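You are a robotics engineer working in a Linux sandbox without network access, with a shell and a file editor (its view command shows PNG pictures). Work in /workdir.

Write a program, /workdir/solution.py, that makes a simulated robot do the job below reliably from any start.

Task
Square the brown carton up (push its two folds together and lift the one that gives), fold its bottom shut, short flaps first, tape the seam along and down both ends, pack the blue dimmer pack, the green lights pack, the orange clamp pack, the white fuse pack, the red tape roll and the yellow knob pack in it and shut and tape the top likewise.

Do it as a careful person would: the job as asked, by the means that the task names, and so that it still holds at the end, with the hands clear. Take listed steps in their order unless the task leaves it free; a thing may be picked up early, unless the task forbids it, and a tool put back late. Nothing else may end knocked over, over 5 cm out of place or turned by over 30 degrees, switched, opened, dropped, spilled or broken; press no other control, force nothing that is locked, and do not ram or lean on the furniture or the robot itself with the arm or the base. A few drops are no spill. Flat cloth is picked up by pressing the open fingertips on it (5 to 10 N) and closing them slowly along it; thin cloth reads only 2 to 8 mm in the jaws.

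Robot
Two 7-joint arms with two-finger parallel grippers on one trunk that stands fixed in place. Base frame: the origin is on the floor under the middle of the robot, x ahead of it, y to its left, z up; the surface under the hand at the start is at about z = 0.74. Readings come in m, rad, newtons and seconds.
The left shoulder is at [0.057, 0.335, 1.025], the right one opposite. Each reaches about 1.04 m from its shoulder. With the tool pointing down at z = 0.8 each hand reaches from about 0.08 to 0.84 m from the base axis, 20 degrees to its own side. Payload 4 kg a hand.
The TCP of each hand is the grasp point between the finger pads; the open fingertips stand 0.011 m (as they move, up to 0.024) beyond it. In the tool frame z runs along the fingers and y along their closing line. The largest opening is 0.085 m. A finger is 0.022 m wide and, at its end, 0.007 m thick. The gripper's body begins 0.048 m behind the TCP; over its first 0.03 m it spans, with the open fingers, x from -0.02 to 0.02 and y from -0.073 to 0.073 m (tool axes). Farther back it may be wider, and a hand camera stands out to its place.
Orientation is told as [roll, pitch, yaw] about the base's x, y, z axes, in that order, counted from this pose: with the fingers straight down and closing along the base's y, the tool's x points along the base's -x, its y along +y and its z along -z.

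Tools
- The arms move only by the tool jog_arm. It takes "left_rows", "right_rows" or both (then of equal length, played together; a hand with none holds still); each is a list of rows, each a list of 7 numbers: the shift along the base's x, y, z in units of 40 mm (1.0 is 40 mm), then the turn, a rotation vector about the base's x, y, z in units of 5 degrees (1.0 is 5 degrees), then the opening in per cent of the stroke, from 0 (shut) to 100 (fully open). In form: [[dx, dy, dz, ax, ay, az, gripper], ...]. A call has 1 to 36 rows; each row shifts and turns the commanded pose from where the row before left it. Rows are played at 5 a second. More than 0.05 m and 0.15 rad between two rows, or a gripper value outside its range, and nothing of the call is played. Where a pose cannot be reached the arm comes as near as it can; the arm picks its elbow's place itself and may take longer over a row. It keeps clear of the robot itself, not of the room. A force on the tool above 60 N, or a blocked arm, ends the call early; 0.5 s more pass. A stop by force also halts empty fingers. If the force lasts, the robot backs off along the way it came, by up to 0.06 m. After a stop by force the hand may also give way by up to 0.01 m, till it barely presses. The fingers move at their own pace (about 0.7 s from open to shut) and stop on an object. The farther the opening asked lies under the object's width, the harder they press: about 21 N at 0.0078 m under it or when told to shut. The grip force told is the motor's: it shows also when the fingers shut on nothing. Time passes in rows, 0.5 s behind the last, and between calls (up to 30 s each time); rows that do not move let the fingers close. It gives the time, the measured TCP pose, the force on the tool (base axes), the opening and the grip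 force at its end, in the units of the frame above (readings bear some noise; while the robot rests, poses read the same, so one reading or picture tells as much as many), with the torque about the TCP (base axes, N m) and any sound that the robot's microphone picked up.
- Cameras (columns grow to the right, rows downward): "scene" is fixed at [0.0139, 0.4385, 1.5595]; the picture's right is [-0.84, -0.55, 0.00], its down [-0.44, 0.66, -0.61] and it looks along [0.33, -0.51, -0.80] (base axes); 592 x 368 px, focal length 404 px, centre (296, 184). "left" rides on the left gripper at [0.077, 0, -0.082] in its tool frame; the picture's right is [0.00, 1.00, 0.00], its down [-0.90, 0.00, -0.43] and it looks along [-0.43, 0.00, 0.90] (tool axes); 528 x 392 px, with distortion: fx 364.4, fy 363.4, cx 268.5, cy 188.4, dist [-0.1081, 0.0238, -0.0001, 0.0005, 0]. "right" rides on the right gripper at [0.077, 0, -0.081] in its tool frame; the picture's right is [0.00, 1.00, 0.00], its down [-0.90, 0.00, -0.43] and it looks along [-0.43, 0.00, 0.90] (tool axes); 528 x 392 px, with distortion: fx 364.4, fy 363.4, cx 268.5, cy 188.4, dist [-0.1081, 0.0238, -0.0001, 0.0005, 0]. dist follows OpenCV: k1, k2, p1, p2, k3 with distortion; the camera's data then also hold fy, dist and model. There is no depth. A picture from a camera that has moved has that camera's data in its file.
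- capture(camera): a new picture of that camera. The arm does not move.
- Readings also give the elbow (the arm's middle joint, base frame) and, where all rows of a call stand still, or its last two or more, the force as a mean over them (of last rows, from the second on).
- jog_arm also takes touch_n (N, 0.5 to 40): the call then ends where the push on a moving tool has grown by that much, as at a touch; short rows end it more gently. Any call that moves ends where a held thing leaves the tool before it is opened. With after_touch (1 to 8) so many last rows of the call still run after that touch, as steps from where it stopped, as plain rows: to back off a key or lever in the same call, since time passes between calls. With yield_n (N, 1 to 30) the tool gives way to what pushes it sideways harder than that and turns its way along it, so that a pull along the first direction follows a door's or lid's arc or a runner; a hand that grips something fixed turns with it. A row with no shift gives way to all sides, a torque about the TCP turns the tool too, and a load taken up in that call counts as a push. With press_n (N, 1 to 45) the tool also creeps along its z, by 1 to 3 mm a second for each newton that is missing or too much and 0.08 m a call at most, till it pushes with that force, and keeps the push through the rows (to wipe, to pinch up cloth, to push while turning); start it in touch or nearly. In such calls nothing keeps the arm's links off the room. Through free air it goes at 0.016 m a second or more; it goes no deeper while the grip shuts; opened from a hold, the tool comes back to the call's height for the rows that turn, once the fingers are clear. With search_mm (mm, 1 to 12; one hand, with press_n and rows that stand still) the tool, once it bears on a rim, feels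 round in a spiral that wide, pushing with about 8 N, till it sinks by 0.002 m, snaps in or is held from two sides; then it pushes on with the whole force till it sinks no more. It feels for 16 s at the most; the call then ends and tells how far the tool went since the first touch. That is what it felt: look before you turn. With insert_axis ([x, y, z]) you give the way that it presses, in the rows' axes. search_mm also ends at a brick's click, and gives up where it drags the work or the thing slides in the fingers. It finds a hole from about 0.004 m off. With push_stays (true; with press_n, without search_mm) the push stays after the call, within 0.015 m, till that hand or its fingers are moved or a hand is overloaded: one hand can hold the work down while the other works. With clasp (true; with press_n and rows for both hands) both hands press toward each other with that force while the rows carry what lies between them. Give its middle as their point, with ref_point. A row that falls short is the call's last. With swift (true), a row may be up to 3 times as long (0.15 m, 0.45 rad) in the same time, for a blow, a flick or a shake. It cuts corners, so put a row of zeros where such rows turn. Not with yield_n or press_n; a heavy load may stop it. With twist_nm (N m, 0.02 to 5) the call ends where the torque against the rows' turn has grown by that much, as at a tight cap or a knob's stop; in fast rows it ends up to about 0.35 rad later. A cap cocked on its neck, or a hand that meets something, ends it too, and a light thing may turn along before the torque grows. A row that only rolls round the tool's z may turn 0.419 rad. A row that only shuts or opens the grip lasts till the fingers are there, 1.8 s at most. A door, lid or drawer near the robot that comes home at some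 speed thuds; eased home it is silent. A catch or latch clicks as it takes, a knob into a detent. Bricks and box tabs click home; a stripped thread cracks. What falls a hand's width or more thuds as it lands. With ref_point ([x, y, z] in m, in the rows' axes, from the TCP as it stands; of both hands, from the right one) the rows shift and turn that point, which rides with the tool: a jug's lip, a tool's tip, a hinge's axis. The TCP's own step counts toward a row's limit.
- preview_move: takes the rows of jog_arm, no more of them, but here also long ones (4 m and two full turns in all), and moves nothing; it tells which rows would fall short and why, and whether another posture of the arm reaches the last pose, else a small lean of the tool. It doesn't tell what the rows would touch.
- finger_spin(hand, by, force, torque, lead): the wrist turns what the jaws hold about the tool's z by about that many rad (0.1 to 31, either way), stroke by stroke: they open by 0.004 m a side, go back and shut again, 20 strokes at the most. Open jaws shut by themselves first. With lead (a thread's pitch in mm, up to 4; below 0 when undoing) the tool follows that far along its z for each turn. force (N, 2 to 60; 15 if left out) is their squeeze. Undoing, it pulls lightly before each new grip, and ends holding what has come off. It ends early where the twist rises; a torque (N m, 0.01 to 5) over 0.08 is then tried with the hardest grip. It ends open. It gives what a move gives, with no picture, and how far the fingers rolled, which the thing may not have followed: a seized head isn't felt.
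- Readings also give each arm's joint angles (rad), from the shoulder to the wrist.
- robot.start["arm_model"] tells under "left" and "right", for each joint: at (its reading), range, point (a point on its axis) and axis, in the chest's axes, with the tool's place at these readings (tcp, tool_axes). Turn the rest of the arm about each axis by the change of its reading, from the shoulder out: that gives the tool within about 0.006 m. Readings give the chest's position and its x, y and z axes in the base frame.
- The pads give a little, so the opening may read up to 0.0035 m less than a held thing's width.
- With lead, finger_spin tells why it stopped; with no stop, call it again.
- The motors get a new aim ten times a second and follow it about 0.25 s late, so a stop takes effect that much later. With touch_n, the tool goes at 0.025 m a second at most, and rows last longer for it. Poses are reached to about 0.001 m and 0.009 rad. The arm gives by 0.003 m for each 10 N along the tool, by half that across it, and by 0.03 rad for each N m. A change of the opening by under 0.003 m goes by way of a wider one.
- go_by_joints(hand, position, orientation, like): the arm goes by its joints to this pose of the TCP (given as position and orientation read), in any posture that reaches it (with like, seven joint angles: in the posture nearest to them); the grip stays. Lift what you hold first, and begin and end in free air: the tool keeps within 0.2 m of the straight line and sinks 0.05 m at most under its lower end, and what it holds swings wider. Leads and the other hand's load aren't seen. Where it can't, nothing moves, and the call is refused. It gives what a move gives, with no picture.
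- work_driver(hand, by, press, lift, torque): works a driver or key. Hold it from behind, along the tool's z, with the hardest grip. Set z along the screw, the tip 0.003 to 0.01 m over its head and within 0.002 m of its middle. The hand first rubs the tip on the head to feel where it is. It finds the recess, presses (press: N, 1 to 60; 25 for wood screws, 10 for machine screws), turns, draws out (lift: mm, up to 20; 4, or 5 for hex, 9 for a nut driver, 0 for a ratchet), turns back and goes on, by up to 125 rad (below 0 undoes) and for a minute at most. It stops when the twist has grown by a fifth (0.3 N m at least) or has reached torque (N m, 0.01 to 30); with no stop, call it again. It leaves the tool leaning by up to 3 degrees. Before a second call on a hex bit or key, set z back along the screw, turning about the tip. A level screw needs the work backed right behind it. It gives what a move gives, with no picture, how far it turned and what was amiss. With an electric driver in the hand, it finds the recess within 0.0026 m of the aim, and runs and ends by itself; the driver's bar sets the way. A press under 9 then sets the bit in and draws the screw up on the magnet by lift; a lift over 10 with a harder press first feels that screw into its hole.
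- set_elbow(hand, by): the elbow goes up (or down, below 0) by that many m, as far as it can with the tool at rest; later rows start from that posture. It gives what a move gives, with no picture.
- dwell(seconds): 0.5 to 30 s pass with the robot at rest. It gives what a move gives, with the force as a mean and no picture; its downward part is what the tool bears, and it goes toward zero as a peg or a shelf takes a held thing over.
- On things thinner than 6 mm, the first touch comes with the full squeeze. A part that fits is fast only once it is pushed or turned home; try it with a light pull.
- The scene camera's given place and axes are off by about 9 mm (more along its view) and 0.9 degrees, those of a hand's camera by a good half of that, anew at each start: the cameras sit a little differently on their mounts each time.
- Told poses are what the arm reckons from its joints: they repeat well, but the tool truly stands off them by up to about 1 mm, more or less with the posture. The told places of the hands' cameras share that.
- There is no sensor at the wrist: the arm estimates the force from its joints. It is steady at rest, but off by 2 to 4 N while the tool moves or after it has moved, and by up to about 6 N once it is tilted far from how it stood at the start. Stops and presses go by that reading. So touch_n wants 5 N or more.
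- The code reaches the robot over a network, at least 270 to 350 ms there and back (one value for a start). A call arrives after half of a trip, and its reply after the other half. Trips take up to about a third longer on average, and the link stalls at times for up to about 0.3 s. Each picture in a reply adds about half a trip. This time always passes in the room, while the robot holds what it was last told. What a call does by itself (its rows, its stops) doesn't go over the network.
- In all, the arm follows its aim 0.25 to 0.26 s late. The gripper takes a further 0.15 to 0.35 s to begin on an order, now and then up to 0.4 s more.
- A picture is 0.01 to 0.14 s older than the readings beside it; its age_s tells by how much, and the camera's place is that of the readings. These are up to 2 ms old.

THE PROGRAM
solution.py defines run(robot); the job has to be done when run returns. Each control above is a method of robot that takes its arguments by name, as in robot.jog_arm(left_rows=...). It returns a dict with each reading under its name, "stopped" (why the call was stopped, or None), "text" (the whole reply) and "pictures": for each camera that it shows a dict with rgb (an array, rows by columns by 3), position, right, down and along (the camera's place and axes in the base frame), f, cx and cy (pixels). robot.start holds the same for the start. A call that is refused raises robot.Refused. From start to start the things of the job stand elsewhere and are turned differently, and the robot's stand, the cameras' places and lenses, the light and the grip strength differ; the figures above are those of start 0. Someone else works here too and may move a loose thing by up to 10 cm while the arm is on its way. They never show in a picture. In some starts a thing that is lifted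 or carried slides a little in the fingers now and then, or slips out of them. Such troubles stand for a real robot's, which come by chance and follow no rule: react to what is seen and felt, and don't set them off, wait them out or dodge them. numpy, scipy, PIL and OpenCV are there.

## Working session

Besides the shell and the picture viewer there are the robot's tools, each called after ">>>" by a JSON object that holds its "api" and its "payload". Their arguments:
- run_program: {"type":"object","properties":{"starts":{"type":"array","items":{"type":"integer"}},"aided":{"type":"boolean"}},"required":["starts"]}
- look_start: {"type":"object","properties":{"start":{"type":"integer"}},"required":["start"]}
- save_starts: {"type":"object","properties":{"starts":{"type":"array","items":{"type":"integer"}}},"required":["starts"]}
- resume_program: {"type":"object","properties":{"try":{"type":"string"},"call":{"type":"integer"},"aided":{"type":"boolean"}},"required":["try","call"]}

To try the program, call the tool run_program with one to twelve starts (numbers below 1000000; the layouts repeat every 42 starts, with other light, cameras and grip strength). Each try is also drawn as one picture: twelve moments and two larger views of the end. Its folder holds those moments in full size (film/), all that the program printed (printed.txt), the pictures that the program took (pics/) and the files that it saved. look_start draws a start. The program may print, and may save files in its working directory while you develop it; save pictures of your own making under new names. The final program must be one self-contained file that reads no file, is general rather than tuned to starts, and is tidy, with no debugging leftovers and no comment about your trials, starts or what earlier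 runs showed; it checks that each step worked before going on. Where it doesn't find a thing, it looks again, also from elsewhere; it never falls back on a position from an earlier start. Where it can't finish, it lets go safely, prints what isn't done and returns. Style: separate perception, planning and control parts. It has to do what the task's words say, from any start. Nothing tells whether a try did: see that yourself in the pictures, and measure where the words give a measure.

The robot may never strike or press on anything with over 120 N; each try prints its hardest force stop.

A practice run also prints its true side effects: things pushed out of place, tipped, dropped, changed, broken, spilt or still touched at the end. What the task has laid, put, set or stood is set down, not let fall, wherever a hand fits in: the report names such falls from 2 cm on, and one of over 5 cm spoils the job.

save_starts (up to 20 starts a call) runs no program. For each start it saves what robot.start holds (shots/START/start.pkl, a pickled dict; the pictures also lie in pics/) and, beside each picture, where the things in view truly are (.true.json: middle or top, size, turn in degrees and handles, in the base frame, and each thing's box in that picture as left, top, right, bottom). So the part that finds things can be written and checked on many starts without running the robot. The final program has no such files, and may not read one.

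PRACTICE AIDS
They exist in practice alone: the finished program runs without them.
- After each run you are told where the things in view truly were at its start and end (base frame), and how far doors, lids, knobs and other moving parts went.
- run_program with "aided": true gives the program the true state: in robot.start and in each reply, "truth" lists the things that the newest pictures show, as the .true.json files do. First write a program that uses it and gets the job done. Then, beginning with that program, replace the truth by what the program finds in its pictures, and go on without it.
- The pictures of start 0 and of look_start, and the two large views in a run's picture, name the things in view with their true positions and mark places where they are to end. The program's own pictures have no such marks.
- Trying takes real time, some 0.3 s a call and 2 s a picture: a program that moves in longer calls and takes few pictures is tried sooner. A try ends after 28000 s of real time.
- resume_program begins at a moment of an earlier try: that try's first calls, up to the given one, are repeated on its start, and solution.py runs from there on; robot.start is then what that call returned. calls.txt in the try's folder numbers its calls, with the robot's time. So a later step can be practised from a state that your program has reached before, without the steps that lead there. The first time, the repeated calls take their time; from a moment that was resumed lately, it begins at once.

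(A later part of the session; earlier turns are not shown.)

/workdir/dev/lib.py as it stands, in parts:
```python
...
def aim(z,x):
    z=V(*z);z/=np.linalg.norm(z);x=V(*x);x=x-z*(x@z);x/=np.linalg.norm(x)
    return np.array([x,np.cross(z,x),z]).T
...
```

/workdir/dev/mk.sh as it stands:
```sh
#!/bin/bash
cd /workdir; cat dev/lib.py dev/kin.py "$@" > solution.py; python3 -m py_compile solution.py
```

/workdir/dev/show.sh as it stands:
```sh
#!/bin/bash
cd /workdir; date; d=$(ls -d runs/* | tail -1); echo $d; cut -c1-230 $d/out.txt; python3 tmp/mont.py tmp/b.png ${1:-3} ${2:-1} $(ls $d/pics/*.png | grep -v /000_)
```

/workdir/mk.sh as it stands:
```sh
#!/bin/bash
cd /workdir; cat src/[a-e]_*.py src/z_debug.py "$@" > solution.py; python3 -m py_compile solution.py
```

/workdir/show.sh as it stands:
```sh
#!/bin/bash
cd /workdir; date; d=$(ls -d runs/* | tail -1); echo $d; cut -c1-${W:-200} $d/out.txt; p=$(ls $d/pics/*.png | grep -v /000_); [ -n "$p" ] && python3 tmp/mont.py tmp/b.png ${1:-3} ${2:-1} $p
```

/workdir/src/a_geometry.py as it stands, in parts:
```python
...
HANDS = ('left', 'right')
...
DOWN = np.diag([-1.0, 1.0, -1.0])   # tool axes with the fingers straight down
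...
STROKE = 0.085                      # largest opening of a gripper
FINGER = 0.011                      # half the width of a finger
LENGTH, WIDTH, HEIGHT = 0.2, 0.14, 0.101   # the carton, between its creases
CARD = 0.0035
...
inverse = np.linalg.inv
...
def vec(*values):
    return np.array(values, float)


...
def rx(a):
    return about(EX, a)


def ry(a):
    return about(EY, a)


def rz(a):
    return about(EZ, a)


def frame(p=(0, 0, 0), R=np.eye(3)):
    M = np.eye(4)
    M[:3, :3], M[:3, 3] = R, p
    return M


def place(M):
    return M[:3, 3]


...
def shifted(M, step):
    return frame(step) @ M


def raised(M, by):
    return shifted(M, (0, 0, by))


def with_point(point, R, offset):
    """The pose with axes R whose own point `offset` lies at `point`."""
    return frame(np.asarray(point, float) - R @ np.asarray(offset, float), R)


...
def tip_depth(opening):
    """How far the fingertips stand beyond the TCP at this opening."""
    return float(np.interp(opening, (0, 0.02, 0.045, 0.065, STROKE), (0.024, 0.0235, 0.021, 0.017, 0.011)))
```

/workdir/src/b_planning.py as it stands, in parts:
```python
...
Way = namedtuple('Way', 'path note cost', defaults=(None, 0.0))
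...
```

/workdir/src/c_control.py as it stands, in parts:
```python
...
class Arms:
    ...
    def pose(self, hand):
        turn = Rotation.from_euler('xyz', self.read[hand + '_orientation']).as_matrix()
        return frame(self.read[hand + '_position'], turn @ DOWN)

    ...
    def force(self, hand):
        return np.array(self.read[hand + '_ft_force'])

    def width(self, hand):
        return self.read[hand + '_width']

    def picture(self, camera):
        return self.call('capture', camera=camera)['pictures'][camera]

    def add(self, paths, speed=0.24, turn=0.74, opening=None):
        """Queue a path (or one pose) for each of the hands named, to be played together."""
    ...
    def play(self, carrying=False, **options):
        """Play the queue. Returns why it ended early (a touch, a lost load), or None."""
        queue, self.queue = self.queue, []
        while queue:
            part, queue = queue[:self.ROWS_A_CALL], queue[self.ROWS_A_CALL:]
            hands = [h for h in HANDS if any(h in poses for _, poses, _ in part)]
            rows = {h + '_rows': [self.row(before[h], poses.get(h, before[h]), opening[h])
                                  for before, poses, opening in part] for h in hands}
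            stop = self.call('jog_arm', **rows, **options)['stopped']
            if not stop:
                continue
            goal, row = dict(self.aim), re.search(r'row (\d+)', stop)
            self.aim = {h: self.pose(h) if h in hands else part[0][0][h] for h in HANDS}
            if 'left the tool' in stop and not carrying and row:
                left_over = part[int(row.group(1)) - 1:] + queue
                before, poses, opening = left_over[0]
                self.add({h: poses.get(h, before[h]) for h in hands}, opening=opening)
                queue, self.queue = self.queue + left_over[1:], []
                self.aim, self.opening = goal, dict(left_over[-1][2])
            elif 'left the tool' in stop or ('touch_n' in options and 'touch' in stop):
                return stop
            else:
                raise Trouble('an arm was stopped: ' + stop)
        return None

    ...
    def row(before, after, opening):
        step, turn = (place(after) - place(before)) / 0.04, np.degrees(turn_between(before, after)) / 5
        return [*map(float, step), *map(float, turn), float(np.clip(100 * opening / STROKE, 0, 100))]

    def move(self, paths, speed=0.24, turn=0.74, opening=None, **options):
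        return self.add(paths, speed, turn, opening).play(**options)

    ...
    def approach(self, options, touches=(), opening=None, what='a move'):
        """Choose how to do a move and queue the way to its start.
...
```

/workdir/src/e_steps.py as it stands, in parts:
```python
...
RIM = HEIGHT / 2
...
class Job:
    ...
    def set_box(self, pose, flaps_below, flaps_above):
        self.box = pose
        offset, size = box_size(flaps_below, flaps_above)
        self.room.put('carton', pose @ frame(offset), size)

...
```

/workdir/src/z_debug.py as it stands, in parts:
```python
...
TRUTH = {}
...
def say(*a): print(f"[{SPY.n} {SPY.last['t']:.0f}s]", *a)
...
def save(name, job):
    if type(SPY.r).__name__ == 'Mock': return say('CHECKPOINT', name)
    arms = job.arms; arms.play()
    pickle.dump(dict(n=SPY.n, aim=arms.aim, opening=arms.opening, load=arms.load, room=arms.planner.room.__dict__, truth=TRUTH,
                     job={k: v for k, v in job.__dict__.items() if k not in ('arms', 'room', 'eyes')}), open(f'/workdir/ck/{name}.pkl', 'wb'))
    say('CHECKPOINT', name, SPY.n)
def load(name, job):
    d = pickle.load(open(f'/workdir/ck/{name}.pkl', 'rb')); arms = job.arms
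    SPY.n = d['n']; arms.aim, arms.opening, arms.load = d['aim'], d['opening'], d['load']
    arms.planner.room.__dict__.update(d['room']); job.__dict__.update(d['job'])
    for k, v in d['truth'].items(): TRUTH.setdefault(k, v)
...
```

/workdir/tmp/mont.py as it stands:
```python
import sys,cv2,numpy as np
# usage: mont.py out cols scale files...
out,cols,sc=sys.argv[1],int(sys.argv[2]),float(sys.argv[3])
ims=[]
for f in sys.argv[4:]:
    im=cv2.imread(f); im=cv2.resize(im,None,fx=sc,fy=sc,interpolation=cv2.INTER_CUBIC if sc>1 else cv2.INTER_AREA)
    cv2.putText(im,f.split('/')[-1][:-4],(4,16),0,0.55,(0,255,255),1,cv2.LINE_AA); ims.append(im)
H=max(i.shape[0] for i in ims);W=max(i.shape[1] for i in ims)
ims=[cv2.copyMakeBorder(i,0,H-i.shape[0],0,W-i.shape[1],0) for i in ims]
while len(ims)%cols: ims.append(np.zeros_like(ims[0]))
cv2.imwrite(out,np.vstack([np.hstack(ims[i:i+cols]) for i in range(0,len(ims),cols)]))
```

```bash
cd /workdir && W=200 ./show.sh 3 1
```

```text
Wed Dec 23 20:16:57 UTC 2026
runs/027_start19
[60 142s] held [0.361, -0.136, 0.861] -152.0 90 bbf=90.1 btf=0.9 fbf=90.3 ftf=1.0 lbf=90.7 lw=87.2 rbf=92.1 L F[ 0.8 -1.3 12.9] e[ 0.6 -0.7  9.3] w72.0 R F[-0.9  1.  -6.1] e[-1.6 -0.4 -0. ] w22.1
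        roller [ -39.1 -405.8  104.6] F [-0.3  1.3 -6.1] M [-0.22  0.29 -0.05] FL [ 0.1 -1.5 12.9]
[60 142s]   plan 0.1s cost 2.6 [('r', '1.6', 0, 0, [-0.4, 0.9, -0.8, 1.0, -0.7, 1.8, -1.3])]
[64 153s] off [0.361, -0.137, 0.861] -152.0 90 bbf=90.4 btf=0.9 fbf=90.3 ftf=1.0 lbf=90.7 lw=87.3 rbf=92.1 L F[ 1.2 -0.5 13.6] e[ 0.7 -0.8  9.2] w71.5 R F[-0.8  0.4 -4. ] e[-0.7  0.2 -0.5] w22.1
        roller [129.6   1.1 -55.5] F [-0.5  0.7 -4. ] M [-0.26  0.19  0.2 ] FL [ 0.8 -1.  13.6]
[65 155s] press 0.003 [0.361, -0.137, 0.861] -152.0 90 bbf=90.4 btf=0.9 fbf=90.3 ftf=1.0 lbf=90.7 lw=87.3 rbf=92.1 L F[ 1.3  0.5 13.7] e[ 0.7 -0.9  9.2] w71.5 R F[-1.8  0.3 -4.7] e[ 0.1 -0.2 -0.4] w22
        roller [118.3   0.1 -55.4] F [-1.4  1.1 -4.7] M [-0.03  0.23 -0.04] FL [ 1.4 -0.2 13.7]
[66 156s] press -0.002 [0.361, -0.137, 0.861] -152.0 90 bbf=90.4 btf=0.9 fbf=90.3 ftf=1.0 lbf=90.7 lw=87.3 rbf=92.1 L F[ 1.   0.3 14.2] e[ 0.7 -0.9  9.2] w71.5 R F[-0.5 -0.2 -4.2] e[ 0.3 -0.1 -0.1] w2
        roller [113.3   0.4 -55.1] F [-0.5  0.1 -4.2] M [-0.12  0.16  0.21] FL [ 1.  -0.2 14.2]
[67 157s] press -0.006 [0.361, -0.137, 0.861] -152.0 90 bbf=90.4 btf=0.9 fbf=90.3 ftf=1.0 lbf=90.7 lw=87.3 rbf=92.1 L F[ 1.   0.3 14.1] e[ 0.7 -0.9  9.2] w71.5 R F[ 1.   2.4 -5.4] e[0.8 0.4 0.7] w22.1
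        roller [112.7   0.3 -54.5] F [ 2.   1.6 -5.4] M [-0.07 -0.15  0.1 ] FL [ 1.  -0.2 14.1]
[68 158s] press -0.01 [0.361, -0.137, 0.861] -152.0 90 bbf=90.4 btf=0.9 fbf=90.3 ftf=1.0 lbf=90.7 lw=87.3 rbf=92.1 L F[ 1.  -0.3 13.7] e[ 0.7 -0.9  9.2] w72.0 R F[ 2.6  2.1 -4.1] e[ 1.2  0.6 -0.2] w22
        roller [111.1   0.5 -55.6] F [ 3.3  0.6 -4.1] M [-0.29 -0.51  0.  ] FL [ 0.7 -0.7 13.7]
[69 159s] z -0.045 [0.361, -0.137, 0.861] -152.0 90 bbf=90.4 btf=0.9 fbf=90.3 ftf=1.0 lbf=90.7 lw=87.3 rbf=92.1 L F[ 1.1 -0.6 13.7] e[ 0.7 -0.9  9.2] w72.0 R F[ 1.3  0.9 -4.7] e[ 1.  -0.1 -0.4] w22.1
        roller [111.1  -0.6 -45.7] F [ 1.6  0.2 -4.7] M [-0.21 -0.09  0.06] FL [ 0.7 -1.  13.7]
[70 160s] z -0.03 [0.361, -0.137, 0.861] -152.0 90 bbf=90.4 btf=0.9 fbf=90.3 ftf=1.0 lbf=90.7 lw=87.3 rbf=92.1 L F[ 1.1 -1.  13.7] e[ 0.7 -0.9  9.2] w72.0 R F[ 1.   2.1 -5.6] e[ 0.9  0.4 -0.1] w22.1
        roller [111.    0.2 -30.3] F [ 1.9  1.4 -5.6] M [-0.14 -0.4   0.07] FL [ 0.5 -1.4 13.7]
[71 162s] z -0.01 [0.361, -0.137, 0.861] -152.0 90 bbf=90.4 btf=0.9 fbf=90.3 ftf=1.0 lbf=90.7 lw=87.3 rbf=92.1 L F[ 1.4 -1.1 13.3] e[ 0.6 -0.9  9.2] w72.0 R F[ 1.3  0.6 -5.2] e[ 0.8  0.3 -0.7] w22.1
        roller [111.    0.2 -11. ] F [ 1.4 -0.1 -5.2] M [-0.06 -0.3   0.04] FL [ 0.7 -1.6 13.3]
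[72 162s]  [0.361, -0.137, 0.861] -152.0 90 bbf=90.4 btf=0.9 fbf=90.3 ftf=1.0 lbf=90.7 lw=87.3 rbf=92.1 L F[ 1.4 -1.1 13.3] e[ 0.6 -0.9  9.2] w72.0 R F[ 1.3  0.6 -5.2] e[ 0.8  0.3 -0.7] w22.1
        roller [111.    0.2 -11. ] F [ 1.4 -0.1 -5.2] M [-0.06 -0.3   0.04] FL [ 0.7 -1.6 13.3]
  [73] TEXT ['heard: rip']
[74 165s] corner [0.361, -0.137, 0.861] -152.0 90 bbf=90.4 btf=0.9 fbf=90.4 ftf=1.0 lbf=90.7 lw=87.3 rbf=92.1 L F[ 1.1 -1.2 13.5] e[ 0.6 -0.9  9.2] w72.0 R F[ 0.8  0.6 -2.3] e[1.7 0.4 1.3] w22.1
        roller [103.   -1.    8.9] F [ 1.   0.2 -2.3] M [-0.13 -0.36 -0.11] FL [ 0.4 -1.6 13.5]
[75 167s] x 0.08 [0.361, -0.137, 0.861] -152.0 90 bbf=90.4 btf=0.9 fbf=90.4 ftf=1.0 lbf=90.7 lw=87.3 rbf=92.1 L F[ 1.3 -1.4 14. ] e[ 0.6 -0.9  9.1] w72.0 R F[3.8 2.8 3.5] e[1.8 1.6 4.5] w23.3
        roller [91.   1.6 10.8] F [4.7 0.7 3.5] M [-0.18 -1.05  0.03] FL [ 0.5 -1.8 14. ]
[76 168s] x 0.05 [0.361, -0.137, 0.861] -152.0 90 bbf=90.4 btf=0.9 fbf=90.4 ftf=1.0 lbf=90.7 lw=87.3 rbf=92.1 L F[ 1.2 -1.9 13.3] e[ 0.6 -0.9  9.1] w71.5 R F[1.4 2.3 9.8] e[0.3 2.4 6.5] w25.7
        roller [58.6  3.3 12.9] F [2.3 1.4 9.8] M [-0.15 -0.73  0.1 ] FL [ 0.2 -2.2 13.3]
  [77] TEXT ['heard: rip']
[77 170s] x 0.025 [0.361, -0.137, 0.861] -152.0 90 bbf=90.4 btf=0.9 fbf=90.4 ftf=1.0 lbf=90.8 lw=87.3 rbf=92.1 L F[ 0.4 -1.6 13.4] e[ 0.6 -0.9  9.1] w71.5 R F[0.7 1.1 6.5] e[0.2 0.9 4.3] w22.1
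        roller [26.7  1.9 11.2] F [1.1 0.6 6.5] M [-0.16  0.08  0.16] FL [-0.4 -1.6 13.4]
[78 170s]  [0.361, -0.137, 0.861] -152.0 90 bbf=90.4 btf=0.9 fbf=90.4 ftf=1.0 lbf=90.8 lw=87.3 rbf=92.1 L F[ 0.4 -1.6 13.4] e[ 0.6 -0.9  9.1] w71.5 R F[0.7 1.1 6.5] e[0.2 0.9 4.3] w22.1
        roller [26.7  1.9 11.2] F [1.1 0.6 6.5] M [-0.16  0.08  0.16] FL [-0.4 -1.6 13.4]
[78 170s] CHECKPOINT half 78
  [79] TEXT ['stopped in row 3 (left hand): the held thing left the tool; the commanded pose is now the measured one']
[81 175s] left off [0.361, -0.137, 0.861] -152.0 90 bbf=90.4 btf=0.9 fbf=90.4 lbf=90.8 lw=87.3 rbf=92.1 L F[ 2.5 -3.2 -0.8] e[-0.   1.1 -2.2] w69.6 R F[ 0.   0.1 -4.4] e[-0.3  1.2  4.4] w22.1
        roller [25.5  2.5 11.4] F [ 0.   0.1 -4.4] M [-0.16  0.2   0.22] FL [ 0.7 -4.  -0.8]
[83 177s] lift [0.361, -0.137, 0.861] -152.0 90 bbf=90.4 btf=0.9 fbf=90.4 lbf=90.8 lw=87.3 rbf=92.1 L F[ 2.6 -4.  -0.5] e[ 0.2  0.8 -2.3] w69.6 R F[-1.9  1.2 -4.5] e[-0.3  1.1  4.6] w22.1
        roller [25.7  2.  26.5] F [-1.1  2.  -4.5] M [-0.23  0.14  0.04] FL [ 0.4 -4.8 -0.5]
[85 180s] lift [0.361, -0.137, 0.861] -152.0 90 bbf=90.4 btf=0.9 fbf=90.4 lbf=90.8 lw=87.3 rbf=92.1 L F[ 3.3 -3.3  0.1] e[ 0.2  0.8 -2.3] w69.6 R F[-0.6  1.1 -3.8] e[-0.9  0.5  4.5] w22.1
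        roller [-0.3  1.7 46.5] F [-0.   1.3 -3.8] M [-0.17  0.28  0.2 ] FL [ 1.4 -4.5  0.1]
```

View /workdir/tmp/b.png

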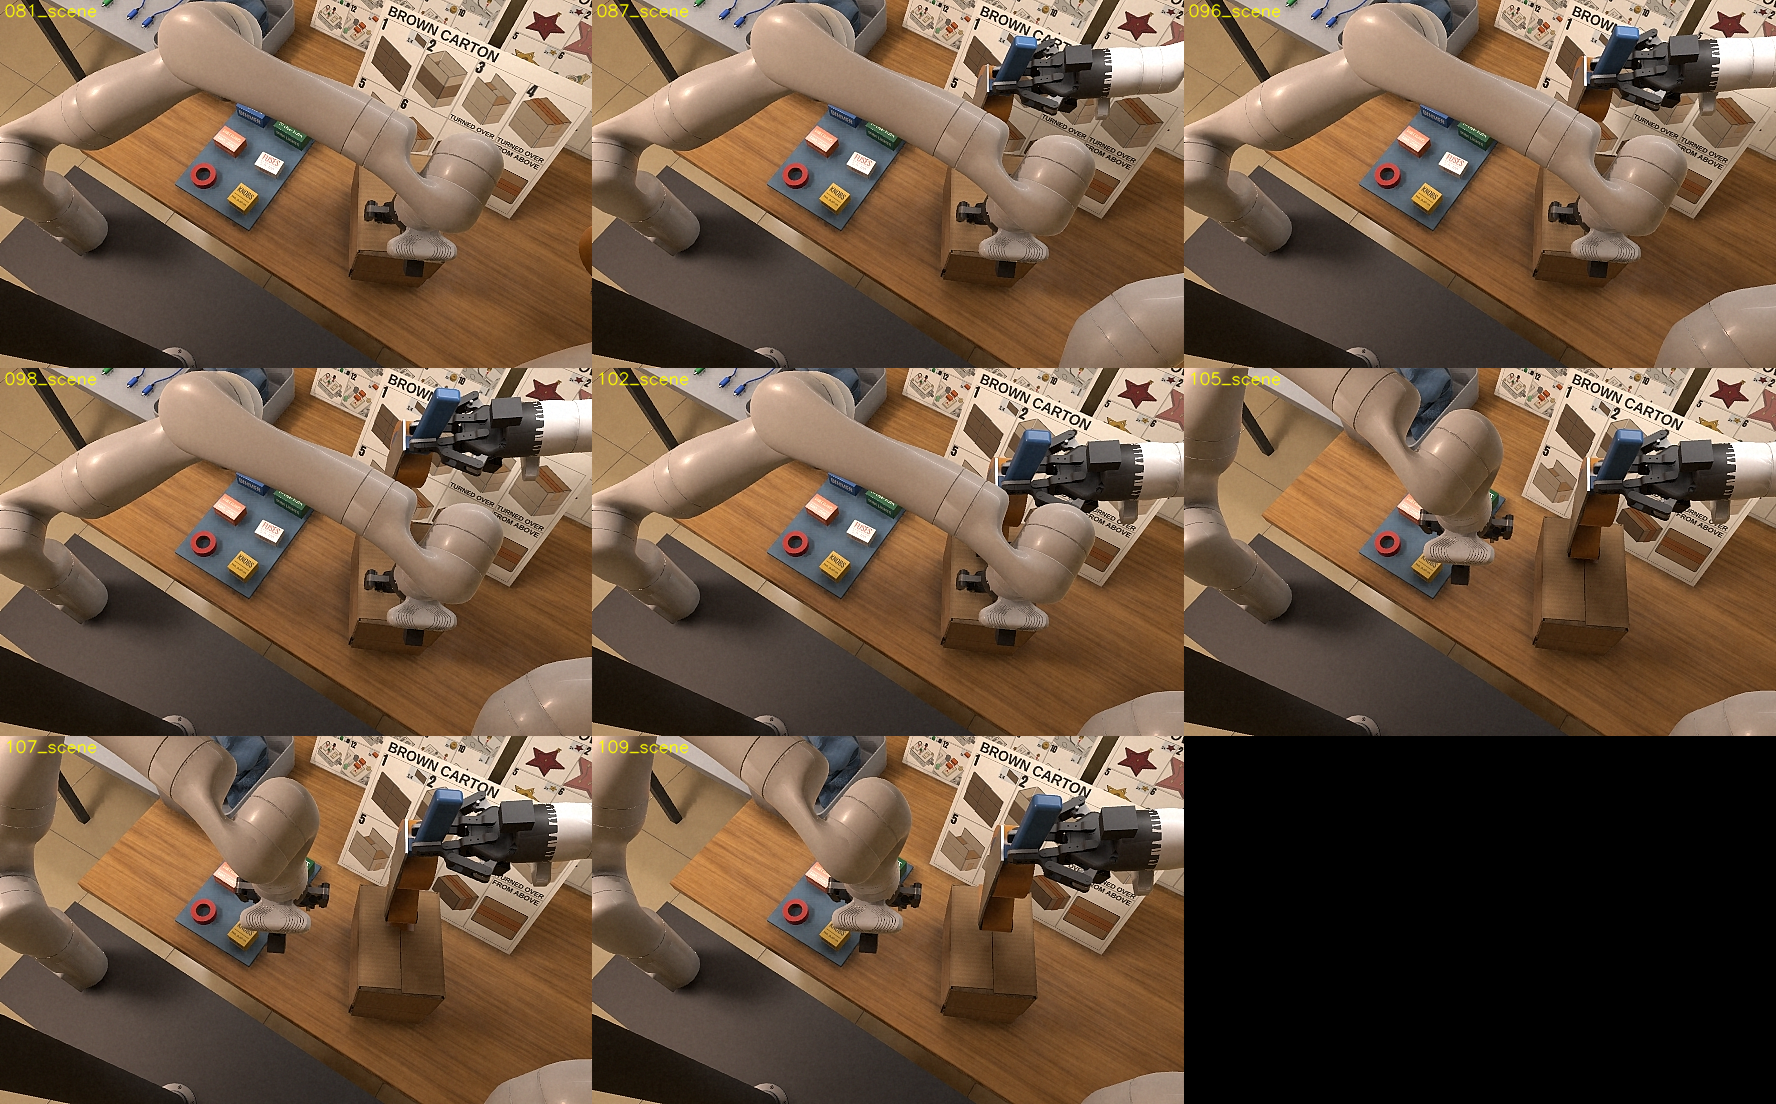

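```bash
cd /workdir && ls runs/027_start19 runs/027_start19/film; python3 -c "
import cv2; im=cv2.imread('runs/027_start19/film.png'); print(im.shape)"
```

```text
runs/027_start19:
calls.txt
film
film.png
log.txt
out.txt
pics
printed.txt
solution.py

runs/027_start19/film:
00_61s.png
01_76s.png
02_87s.png
03_98s.png
04_113s.png
05_130s.png
06_140s.png
07_153s.png
08_163s.png
09_170s.png
10_178s.png
11_181s.png
(1000, 1280, 3)
```

View /workdir/runs/027_start19/film.png

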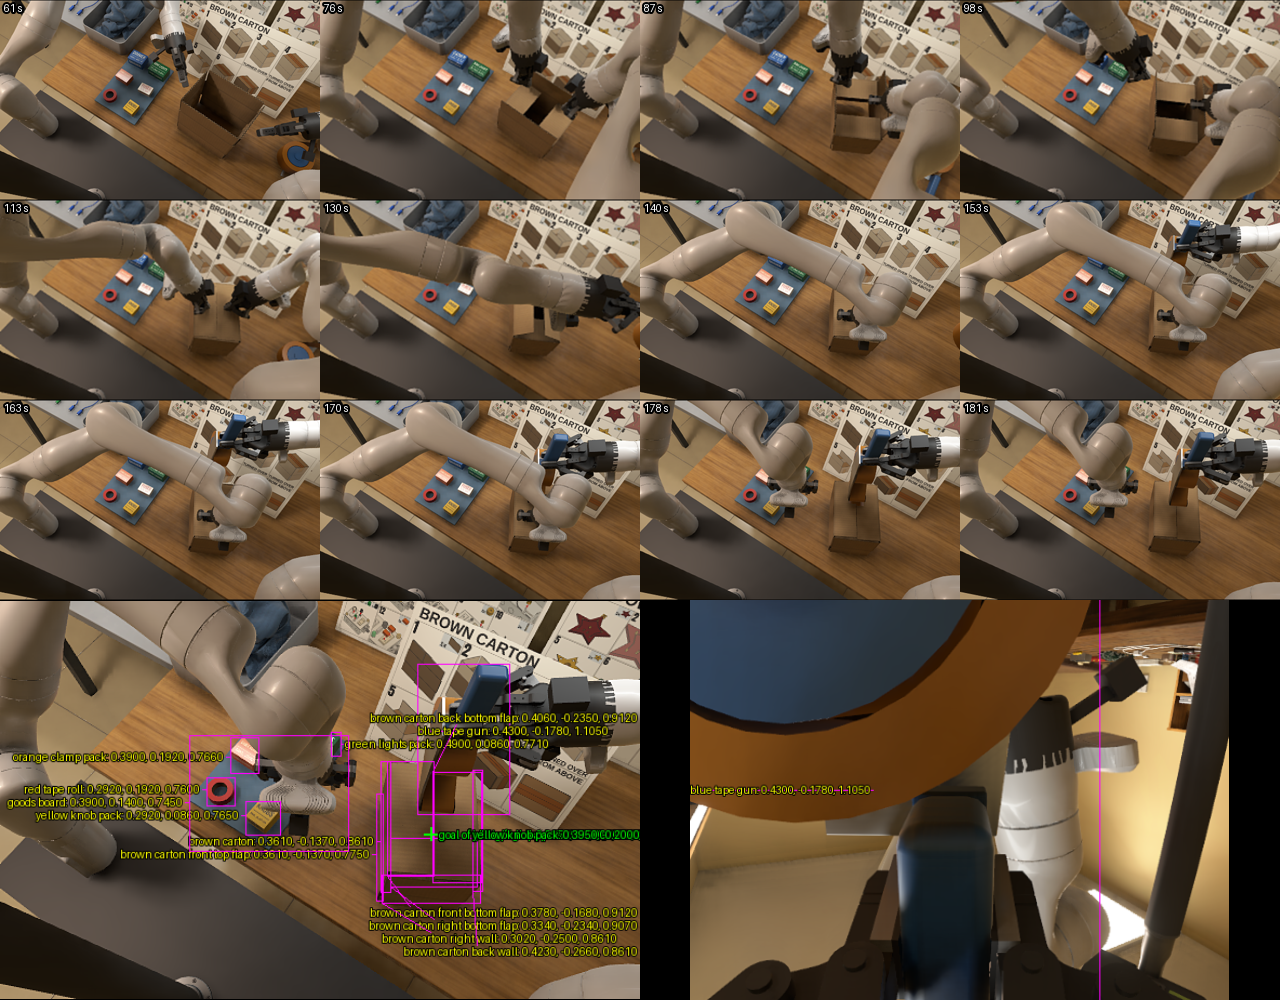

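```bash
cd /workdir && cat > dev/x6.py <<'E'
def main(robot):
    job=Job(robot); arms=job.arms; load('half',job); GT=job.GT
    B=job.box
    top=RIM+CARD/2; end=LENGTH/2+CARD; r=0.012
    def W(x,z,phi): return B@frame((x,0,z),ry(phi)@rx(90))@GT
    def rep(t,pic=False):
        if pic: arms.picture('scene')
        G=inverse(B)@arms.pose('right')@inverse(GT); R=B[:3,:3].T; c=TRUTH['brown carton']
        say(t,'roller',((place(G)-vec(0,0,top))*1000).round(1),'F',(R@arms.force('right')).round(1),'M',(R@arms.read['right_wrist_torque']).round(2),'FL',(R@arms.force('left')).round(1),'w%.1f'%(1000*arms.width('right')),c['centre'],c['yaw'],c['tilt'])
    side=lambda z: B@with_point((0.0,0.052,top+z),rx(-35)@rz(-90)@DOWN,(-FINGER,0,tip_depth(0.06)))
    arms.add({'left':[raised(arms.aim['left'],0.025),shifted(raised(arms.aim['left'],0.04),B[:3,1]*0.12)]},speed=0.1).play()
    arms.move({'left':side(0.02)},opening={'left':0.06}); arms.move({'left':side(-0.008)},speed=0.04); rep('side',1)
    for x,phi in ((0.0,76),(-0.03,66),(-0.06,56),(-0.09,46)):
        arms.move({'right':W(x,top+r-0.003,phi)},speed=0.04,turn=0.3); rep(f'x {x}')
    rep('',1)
    arms.move({'right':[W(-end,top+r-0.003,45),W(-end-0.007,top+0.005,45),W(-end-r+0.003,top-0.004,45)]},speed=0.03); rep('corner',1)
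    for z in (-0.02,-0.035,-0.05):
        arms.move({'right':W(-end-r+0.004,top+z,45)},speed=0.03); rep(f'z {z}')
    rep('',1); save('leg',job)
    for phi in (52,58,64,70):
        arms.move({'right':W(-end-r+0.004,top-0.05,phi)},speed=0.03,turn=0.2); rep(f'phi {phi}')
    rep('',1)
    for x,z in ((0.005,-0.055),(0.02,-0.06),(0.04,-0.06)):
        arms.move({'right':W(-end-r-x,top+z,66)},speed=0.03); rep(f'away {x}')
    rep('',1)
    arms.move({'right':shifted(arms.aim['right'],(0.05,-0.15,0.1))},speed=0.05); rep('gone',1)
    arms.move({'left':[side(0.03),shifted(side(0.1),(0,0.2,0))]}); rep('left gone',1)
E
./mk.sh dev/x0.py dev/x6.py
```

```text
(no output)
```

>>> {"api": "resume_program", "payload": {"try": "027_start19", "call": 78, "aided": true}}

```text
start 19: the program ran to its end; ended at 217 s after 27 calls; force stops 0; side effects: ct gun is still touched; picture: runs/028_start19/film.png
truly, at the start (base frame, m): brown carton middle [0.37, -0.125, 0.742], turned -90.0 degrees; blue dimmer pack middle [0.49, 0.192, 0.771], turned -88.0 degrees; brown carton inside top [0.325, -0.125, 0.813], turned -90.0 degrees; green lights pack middle [0.49, 0.086, 0.771], turned -92.0 degrees; orange clamp pack middle [0.39, 0.192, 0.766], turned -93.0 degrees; white fuse pack middle [0.39, 0.086, 0.762], turned -86.0 degrees; red tape roll middle [0.292, 0.192, 0.76], turned -90.0 degrees; yellow knob pack middle [0.292, 0.086, 0.765], turned -94.0 degrees; carton leaflet middle [0.66, -0.195, 0.873], turned -90.0 degrees; brown carton back top flap middle [0.456, -0.265, 0.751], turned to 0.0 degrees (shut 90.0, open 0.0); brown carton back wall middle [0.37, -0.265, 0.751], turned to 178.0 degrees (shut 90.0, open 0.0); brown carton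 front top flap middle [0.456, -0.125, 0.742], turned to 0.0 degrees (shut 90.0, open 0.0); brown carton left top flap middle [0.452, -0.095, 0.748], turned to 0.0 degrees (shut 90.0, open 0.0); brown carton left wall middle [0.37, -0.095, 0.748], turned to 2.0 degrees (shut 90.0, open 0.0); goods board middle [0.39, 0.14, 0.745], turned -90.0 degrees; brown carton back bottom flap middle [0.284, -0.265, 0.751], turned to 0.0 degrees (shut 90.0, open 0.0)
truly, at the end (base frame, m): brown carton middle [0.395, -0.147, 0.861], turned -155.0 degrees; blue dimmer pack middle [0.49, 0.192, 0.771], turned -88.0 degrees; brown carton inside top [0.425, -0.212, 0.906], turned -155.0 degrees; green lights pack middle [0.49, 0.086, 0.771], turned -92.0 degrees; orange clamp pack middle [0.39, 0.192, 0.766], turned -93.0 degrees; white fuse pack middle [0.39, 0.086, 0.762], turned -86.0 degrees; red tape roll middle [0.292, 0.192, 0.76], turned -90.0 degrees; yellow knob pack middle [0.292, 0.086, 0.765], turned -94.0 degrees; brown carton front bottom flap middle [0.41, -0.179, 0.912], turned to 90.2 degrees (shut 90.0, open 0.0); blue tape gun middle [0.287, -0.403, 1.091], turned 24.0 degrees; brown carton right bottom flap middle [0.363, -0.242, 0.907], turned to 92.0 degrees (shut 90.0, open 0.0); brown carton left bottom flap middle [0.482, -0.184, 0.908], turned to 90.6 degrees (shut 90.0, open 0.0); brown carton back bottom flap middle [0.434, -0.247, 0.912], turned to 90.2 degrees (shut 90.0, open 0.0); brown carton right wall middle [0.33, -0.256, 0.861], turned to 87.3 degrees (shut 90.0, open 0.0); brown carton front top flap middle [0.395, -0.147, 0.775], turned to 0.7 degrees (shut 90.0, open 0.0); brown carton left wall middle [0.515, -0.17, 0.861], turned to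 87.3 degrees (shut 90.0, open 0.0)
truly, parts that move: brown carton back top flap turns from 90 (shut) to 0 (open) degrees: 0 at the start, 0 to 0 on the way, 0 at the end; brown carton back wall turns from 90 (shut) to 0 (open) degrees: 178 at the start, 92.7 to 178 on the way, 92.7 at the end; brown carton front top flap turns from 90 (shut) to 0 (open) degrees: 0 at the start, -10.8 to 0.7 on the way, 0.7 at the end; brown carton left top flap turns from 90 (shut) to 0 (open) degrees: 0 at the start, 0 to 0 on the way, 0 at the end; brown carton left wall turns from 90 (shut) to 0 (open) degrees: 2 at the start, 2 to 87.3 on the way, 87.3 at the end; brown carton back bottom flap turns from 90 (shut) to 0 (open) degrees: 0 at the start, 0 to 90.4 on the way, 90.2 at the end; brown carton right bottom flap turns from 90 (shut) to 0 (open) degrees: 92.1 at the start, 92 to 92.1 on the way, 92 at the end; brown carton front bottom flap turns from 90 (shut) to 0 (open) degrees: 87.1 at the start, 87.1 to 90.4 on the way, 90.2 at the end
```

```bash
cd /workdir && W=200 ./show.sh 3 1
```

```text
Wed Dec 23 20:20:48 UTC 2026
runs/028_start19
  [79] TEXT ['stopped in row 3 (left hand): the held thing left the tool; the commanded pose is now the measured one']
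[83 180s] side roller [25.8  1.3 12.4] F [-1.8 -0.3 -4.4] M [ 0.01  0.13 -0.02] FL [ 1.3  1.7 17.5] w22.1 [0.368, -0.152, 0.861] -151.0 90
[84 182s] x 0.0 roller [ 1.9  2.1 14. ] F [-1.1  0.3 -3.1] M [-0.24  0.33  0.12] FL [ 0.6  0.8 17.4] w22.1 [0.368, -0.152, 0.861] -151.0 90
[85 185s] x -0.03 roller [-29.    1.2  14.9] F [-0.5 -0.2 -3.2] M [-0.23  0.42  0.16] FL [-0.2  1.9 15.8] w22.1 [0.369, -0.153, 0.861] -151.0 90
[86 188s] x -0.06 roller [-57.9   1.   14.9] F [-1.3 -0.  -3.3] M [-0.18  0.29  0.12] FL [-0.8  0.6 15.1] w22.1 [0.369, -0.153, 0.861] -151.0 90
  [87] TEXT ['heard: snap']
[87 190s] x -0.09 roller [-88.3   1.6  14.7] F [-0.3  2.1 -2.9] M [-0.36  0.47  0.06] FL [-0.8  1.9 15.9] w22.1 [0.369, -0.153, 0.861] -151.0 90
[88 190s]  roller [-88.3   1.6  14.7] F [-0.3  2.1 -2.9] M [-0.36  0.47  0.06] FL [-0.8  1.9 15.9] w22.1 [0.369, -0.153, 0.861] -151.0 90
[90 193s] corner roller [-110.1    1.9    6. ] F [-4.7 -0.2  3. ] M [-0.07 -0.03  0.11] FL [-0.7  0.7 15.5] w22.1 [0.369, -0.153, 0.86] -151.0 90
  [91] TEXT ['stopped in row 3 (left hand): the held thing left the tool; the commanded pose is now the measured one']
[92 196s] z -0.02 roller [-112.2    1.4  -19.7] F [-2.2 -1.4 -2.6] M [-0.31  0.3  -0.03] FL [-1.4 -0.4 -0.3] w22.1 [0.394, -0.147, 0.861] -155.0 90
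[93 198s] z -0.035 roller [-112.     0.8  -34.6] F [-1.3  0.3 -3.6] M [-0.2   0.3   0.08] FL [-1.4 -0.3 -0.5] w22.1 [0.394, -0.147, 0.861] -155.0 90
[94 199s] z -0.05 roller [-112.2    1.1  -49.9] F [-1.4 -0.3 -3.8] M [-0.12  0.27  0.08] FL [-0.4 -0.9 -0.6] w22.1 [0.394, -0.147, 0.861] -155.0 90
[95 199s]  roller [-112.2    1.1  -49.9] F [-1.4 -0.3 -3.8] M [-0.12  0.27  0.08] FL [-0.4 -0.9 -0.6] w22.1 [0.394, -0.147, 0.861] -155.0 90
[95 199s] CHECKPOINT leg 95
[96 201s] phi 52 roller [-111.9    1.5  -50.2] F [-0.5 -1.1 -4.9] M [-0.08  0.32  0.11] FL [ 1.  -0.4  1. ] w22.1 [0.394, -0.147, 0.861] -155.0 90
[97 203s] phi 58 roller [-110.9    0.3  -48.9] F [-1.9  0.8 -6.2] M [0.04 0.31 0.08] FL [ 0.8 -1.3  0.6] w22.1 [0.394, -0.147, 0.861] -155.0 90
[98 205s] phi 64 roller [-111.2    0.4  -49.5] F [-0.6  0.9 -5.3] M [0.03 0.32 0.16] FL [ 0.6 -1.7  0.7] w22.1 [0.394, -0.147, 0.861] -155.0 90
[99 206s] phi 70 roller [-111.6    0.6  -49.2] F [-0.8  0.1 -5.4] M [0.   0.26 0.1 ] FL [ 0.4 -2.2  0.6] w22.1 [0.395, -0.147, 0.861] -155.0 90
[100 206s]  roller [-111.6    0.6  -49.2] F [-0.8  0.1 -5.4] M [0.   0.26 0.1 ] FL [ 0.4 -2.2  0.6] w22.1 [0.395, -0.147, 0.861] -155.0 90
[101 209s] away 0.005 roller [-120.9   -0.5  -54.7] F [-1.7 -0.  -4.7] M [-0.12  0.22  0.  ] FL [-0.2 -1.9 -1. ] w22.1 [0.395, -0.147, 0.861] -155.0 90
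[102 210s] away 0.02 roller [-136.6    0.7  -59.7] F [-0.6  1.1 -2.2] M [-0.3   0.34  0.15] FL [-0.6 -2.  -0.8] w22.1 [0.395, -0.147, 0.861] -155.0 90
[103 212s] away 0.04 roller [-155.9    0.2  -59.3] F [-0.5  0.7 -4.2] M [-0.14  0.35  0.09] FL [ 0.1 -2.4 -1.5] w22.1 [0.395, -0.147, 0.861] -155.0 90
[104 212s]  roller [-155.9    0.2  -59.3] F [-0.5  0.7 -4.2] M [-0.14  0.35  0.09] FL [ 0.1 -2.4 -1.5] w22.1 [0.395, -0.147, 0.861] -155.0 90
  [105] TEXT ['the right forearm leant on something, up to 15 N', 'stopped in row 18 (right hand): the arm was blocked (forearm on something outside); the commanded pose is now the measured one']
Traceback (most recent call last):
  File "solution.py", line 732, in run
    try: main(SPY)
         ~~~~^^^^^
  File "solution.py", line 800, in main
    arms.move({'right':shifted(arms.aim['right'],(0.05,-0.15,0.1))},speed=0.05); rep('gone',1)
    ~~~~~~~~~^^^^^^^^^^^^^^^^^^^^^^^^^^^^^^^^^^^^^^^^^^^^^^^^^^^^^^^^^^^^^^^^^^
  File "solution.py", line 468, in move
    return self.add(paths, speed, turn, opening).play(**options)
           ~~~~~~~~~~~~~~~~~~~~~~~~~~~~~~~~~~~~~~~~~~^^^^^^^^^^^
  File "solution.py", line 459, in play
    raise Trouble('an arm was stopped: ' + stop)
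<run_path>.Trouble: an arm was stopped: stopped in row 18 (right hand): the arm was blocked (forearm on something outside); the commanded pose is now the measured one
```

View /workdir/tmp/b.png

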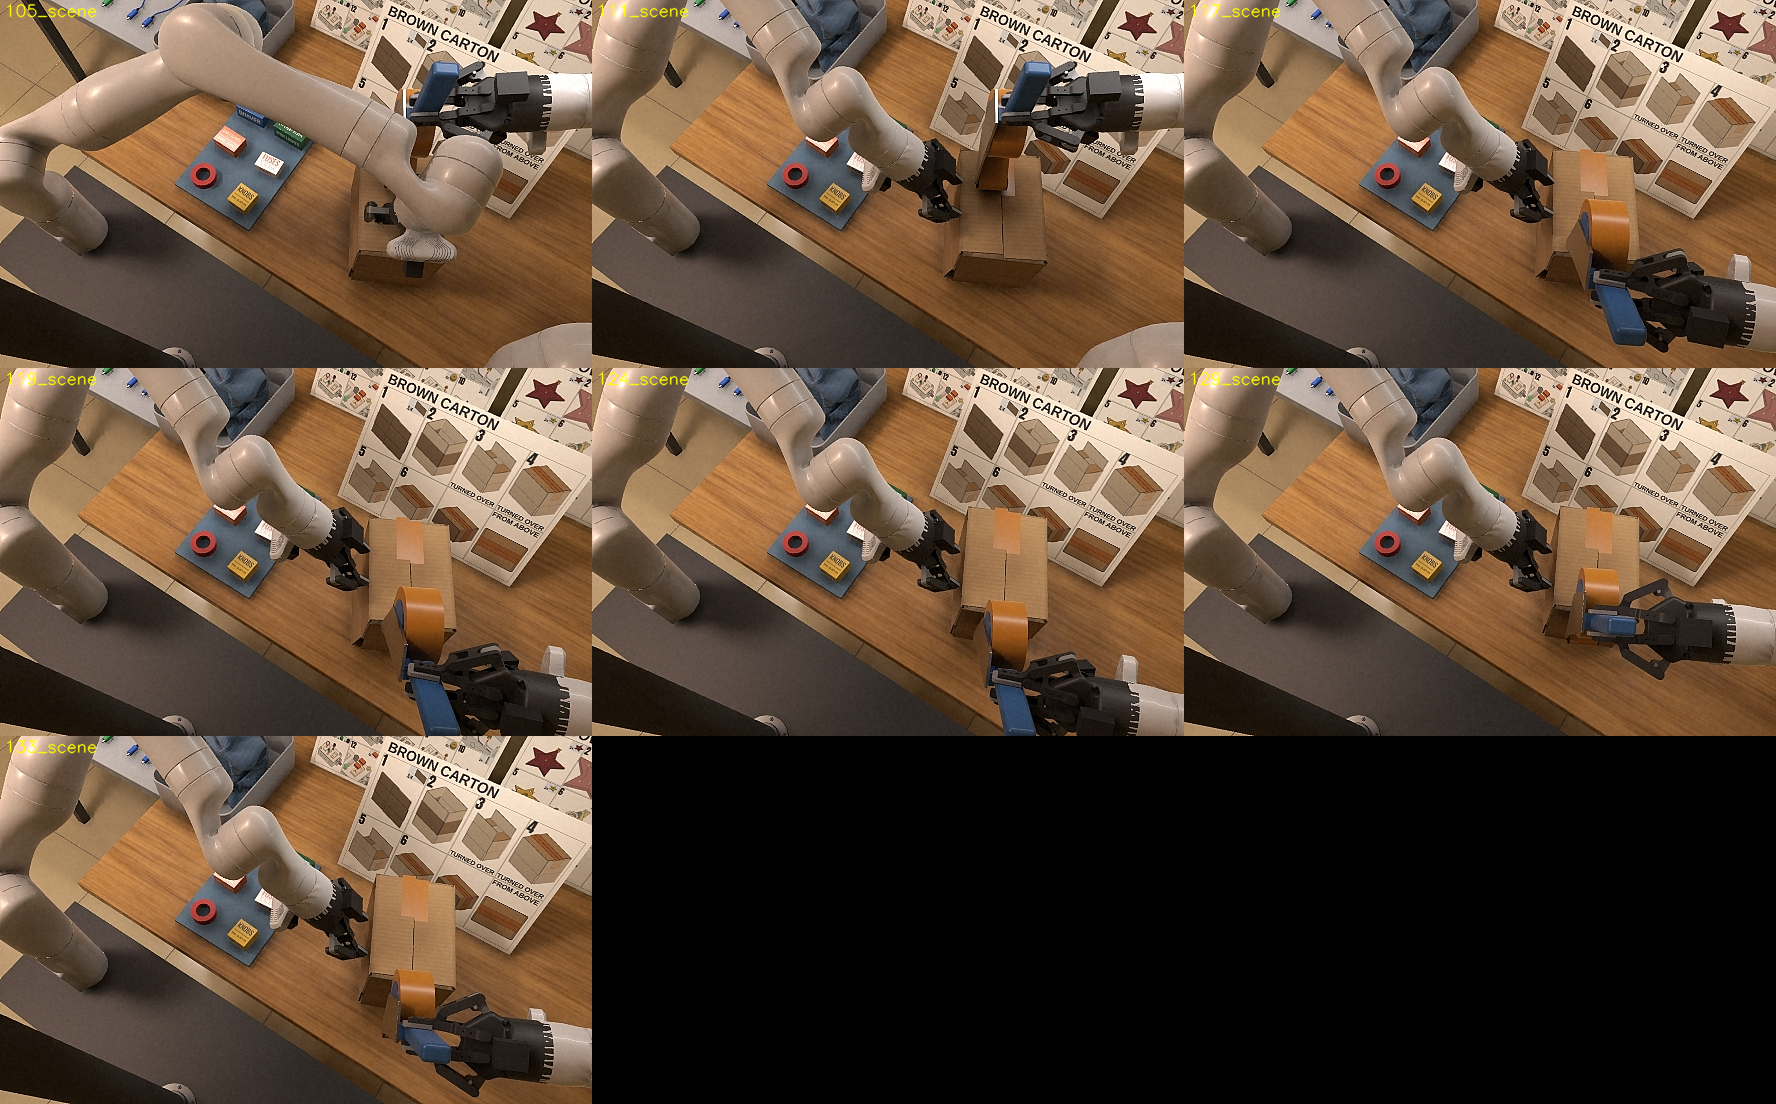

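```bash
cd /workdir && python3 - <<'E'
s=open('src/c_control.py').read()
old=s[s.index("            goal, row = dict(self.aim)"):s.index("            elif 'left the tool' in stop or")]
new='''            goal, row = dict(self.aim), re.search(r'row (\\d+)', stop)
            self.aim = {h: self.pose(h) for h in HANDS}
            if 'left the tool' in stop and not carrying and row:
                left_over = part[int(row.group(1)) - 1:] + queue
                before, poses, opening = left_over[0]
                self.add({**before, **poses}, opening=opening)
                queue, self.queue = self.queue + left_over[1:], []
                self.aim, self.opening = goal, dict(left_over[-1][2])
'''
s=s.replace(old,new)
open('src/c_control.py','w').write(s)
E
cat > dev/x5.py <<'E'
def main(robot):
    job=Job(robot); arms=job.arms; load('gun',job); GT=job.GT
    B=job.box@frame((-0.001,0,0)); job.set_box(B,1,0)
    top=RIM+CARD/2; end=LENGTH/2+CARD; r=0.012
    def W(x,z,phi): return B@frame((x,0,z),ry(phi)@rx(90))@GT
    def rep(t,pic=False):
        if pic: arms.picture('scene')
        G=inverse(B)@arms.pose('right')@inverse(GT); R=B[:3,:3].T; c=TRUTH['brown carton']
        say(t,'roller',((place(G)-vec(0,0,top))*1000).round(1),'F',(R@arms.force('right')).round(1),'M',(R@arms.read['right_wrist_torque']).round(2),'FL',(R@arms.force('left')).round(1),'w%.1f'%(1000*arms.width('right')),c['centre'],c['yaw'],c['tilt'])
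    arms.move({'left':raised(arms.aim['left'],-0.004)},speed=0.03); rep('held')
    path=[W(end+r+0.02,top+0.06,86),W(end+r+0.015,top-0.055,86),W(end+r,top-0.055,86),W(end+r,top+r,86),W(0.02,top+r,86)]
    arms.approach({'right':[Way(path)]},('carton',))
    arms.move({'right':path[1]},speed=0.1)
    d=-0.006
    arms.move({'right':W(end+r+d,top-0.055,86)},speed=0.03); rep('press')
    arms.move({'right':W(end+r+d,top-0.008,86)},speed=0.04); rep('up')
    arms.move({'right':[W(end+r-0.003,top+0.004,86),W(end+0.003,top+r,86),W(end-0.006,top+r-0.001,86),W(end-0.016,top+r-0.004,86)]},speed=0.03); rep('corner')
    arms.move({'right':W(0.03,top+r-0.004,86)},speed=0.05); rep('half')
    arms.move({'left':[raised(arms.aim['left'],0.03),shifted(raised(arms.aim['left'],0.05),B[:3,1]*0.18)]},speed=0.15,opening={'left':STROKE}); rep('off',1)
    for x,phi in ((0.0,76),(-0.03,66),(-0.06,56),(-0.09,46)):
        arms.move({'right':W(x,top+r-0.004,phi)},speed=0.05,turn=0.3); rep(f'x {x}')
    rep('',1)
    hold=lambda z: B@with_point((0.045,0.02,top+z),rx(-30)@rz(-90)@DOWN,(FINGER,0,tip_depth(0.04)))
    arms.move({'left':hold(0.03)},opening={'left':0.04}); arms.move({'left':hold(-0.007)},speed=0.04); rep('hold',1)
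    arms.move({'right':[W(-end+0.002,top+r-0.002,45),W(-end-0.007,top+0.007,45),W(-end-r+0.001,top-0.002,45),W(-end-r+0.004,top-0.012,45)]},speed=0.03); rep('corner')
    for z in (-0.03,-0.05):
        arms.move({'right':W(-end-r+0.004,top+z,45)},speed=0.03); rep(f'z {z}')
    rep('',1); save('leg',job)
    for phi in (52,58,64,70):
        arms.move({'right':W(-end-r+0.004,top-0.05,phi)},speed=0.03,turn=0.2); rep(f'phi {phi}')
    rep('',1)
    for x,z in ((0.005,-0.055),(0.02,-0.06),(0.04,-0.06)):
        arms.move({'right':W(-end-r-x,top+z,66)},speed=0.03); rep(f'away {x}')
    rep('',1)
    arms.move({'right':W(-end-r-0.04,top+0.1,80)},speed=0.05); rep('gone',1)
E
./mk.sh dev/x0.py dev/x5.py
```

```text
(no output)
```

>>> {"api": "resume_program", "payload": {"try": "026_start19", "call": 59, "aided": true}}

```text
start 19: the program ran to its end; ended at 203 s after 33 calls; force stops 0; side effects: carton front bottom is still touched; ct gun is still touched; picture: runs/029_start19/film.png
truly, at the start (base frame, m): brown carton middle [0.37, -0.125, 0.742], turned -90.0 degrees; blue dimmer pack middle [0.49, 0.192, 0.771], turned -88.0 degrees; brown carton inside top [0.325, -0.125, 0.813], turned -90.0 degrees; green lights pack middle [0.49, 0.086, 0.771], turned -92.0 degrees; orange clamp pack middle [0.39, 0.192, 0.766], turned -93.0 degrees; white fuse pack middle [0.39, 0.086, 0.762], turned -86.0 degrees; red tape roll middle [0.292, 0.192, 0.76], turned -90.0 degrees; yellow knob pack middle [0.292, 0.086, 0.765], turned -94.0 degrees; carton leaflet middle [0.66, -0.195, 0.873], turned -90.0 degrees; brown carton back top flap middle [0.456, -0.265, 0.751], turned to 0.0 degrees (shut 90.0, open 0.0); brown carton back wall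 middle [0.37, -0.265, 0.751], turned to 178.0 degrees (shut 90.0, open 0.0); brown carton front top flap middle [0.456, -0.125, 0.742], turned to 0.0 degrees (shut 90.0, open 0.0); brown carton left top flap middle [0.452, -0.095, 0.748], turned to 0.0 degrees (shut 90.0, open 0.0); brown carton left wall middle [0.37, -0.095, 0.748], turned to 2.0 degrees (shut 90.0, open 0.0); goods board middle [0.39, 0.14, 0.745], turned -90.0 degrees; brown carton back bottom flap middle [0.284, -0.265, 0.751], turned to 0.0 degrees (shut 90.0, open 0.0)
truly, at the end (base frame, m): brown carton middle [0.361, -0.138, 0.861], turned -152.0 degrees; blue dimmer pack middle [0.49, 0.192, 0.771], turned -88.0 degrees; brown carton inside top [0.395, -0.201, 0.906], turned -152.0 degrees; green lights pack middle [0.49, 0.086, 0.771], turned -92.0 degrees; orange clamp pack middle [0.39, 0.192, 0.766], turned -93.0 degrees; white fuse pack middle [0.39, 0.086, 0.762], turned -86.0 degrees; red tape roll middle [0.292, 0.192, 0.76], turned -90.0 degrees; yellow knob pack middle [0.292, 0.086, 0.765], turned -94.0 degrees; brown carton left bottom flap middle [0.45, -0.17, 0.904], turned to 97.5 degrees (shut 90.0, open 0.0); brown carton front bottom flap middle [0.378, -0.169, 0.912], turned to 90.5 degrees (shut 90.0, open 0.0); brown carton back bottom flap middle [0.407, -0.236, 0.912], turned to 90.4 degrees (shut 90.0, open 0.0); blue tape gun middle [0.28, -0.261, 1.158], turned 9.0 degrees; brown carton left wall middle [0.482, -0.154, 0.861], turned to 87.3 degrees (shut 90.0, open 0.0); brown carton right bottom flap middle [0.335, -0.235, 0.907], turned to 92.1 degrees (shut 90.0, open 0.0); brown carton back wall middle [0.424, -0.267, 0.861], turned to 92.7 degrees (shut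 90.0, open 0.0); brown carton left top flap middle [0.482, -0.154, 0.779], turned to -0.0 degrees (shut 90.0, open 0.0)
truly, parts that move: brown carton back top flap turns from 90 (shut) to 0 (open) degrees: 0 at the start, 0 to 0 on the way, 0 at the end; brown carton back wall turns from 90 (shut) to 0 (open) degrees: 178 at the start, 92.7 to 178 on the way, 92.7 at the end; brown carton front top flap turns from 90 (shut) to 0 (open) degrees: 0 at the start, 0 to 0.4 on the way, 0.4 at the end; brown carton left top flap turns from 90 (shut) to 0 (open) degrees: 0 at the start, 0 to 0 on the way, -0 at the end; brown carton left wall turns from 90 (shut) to 0 (open) degrees: 2 at the start, 2 to 87.3 on the way, 87.3 at the end; brown carton back bottom flap turns from 90 (shut) to 0 (open) degrees: 0 at the start, 0 to 90.4 on the way, 90.4 at the end; brown carton right bottom flap turns from 90 (shut) to 0 (open) degrees: 92.1 at the start, 92.1 to 92.1 on the way, 92.1 at the end; brown carton front bottom flap turns from 90 (shut) to 0 (open) degrees: 87.1 at the start, 87.1 to 90.6 on the way, 90.5 at the end
```

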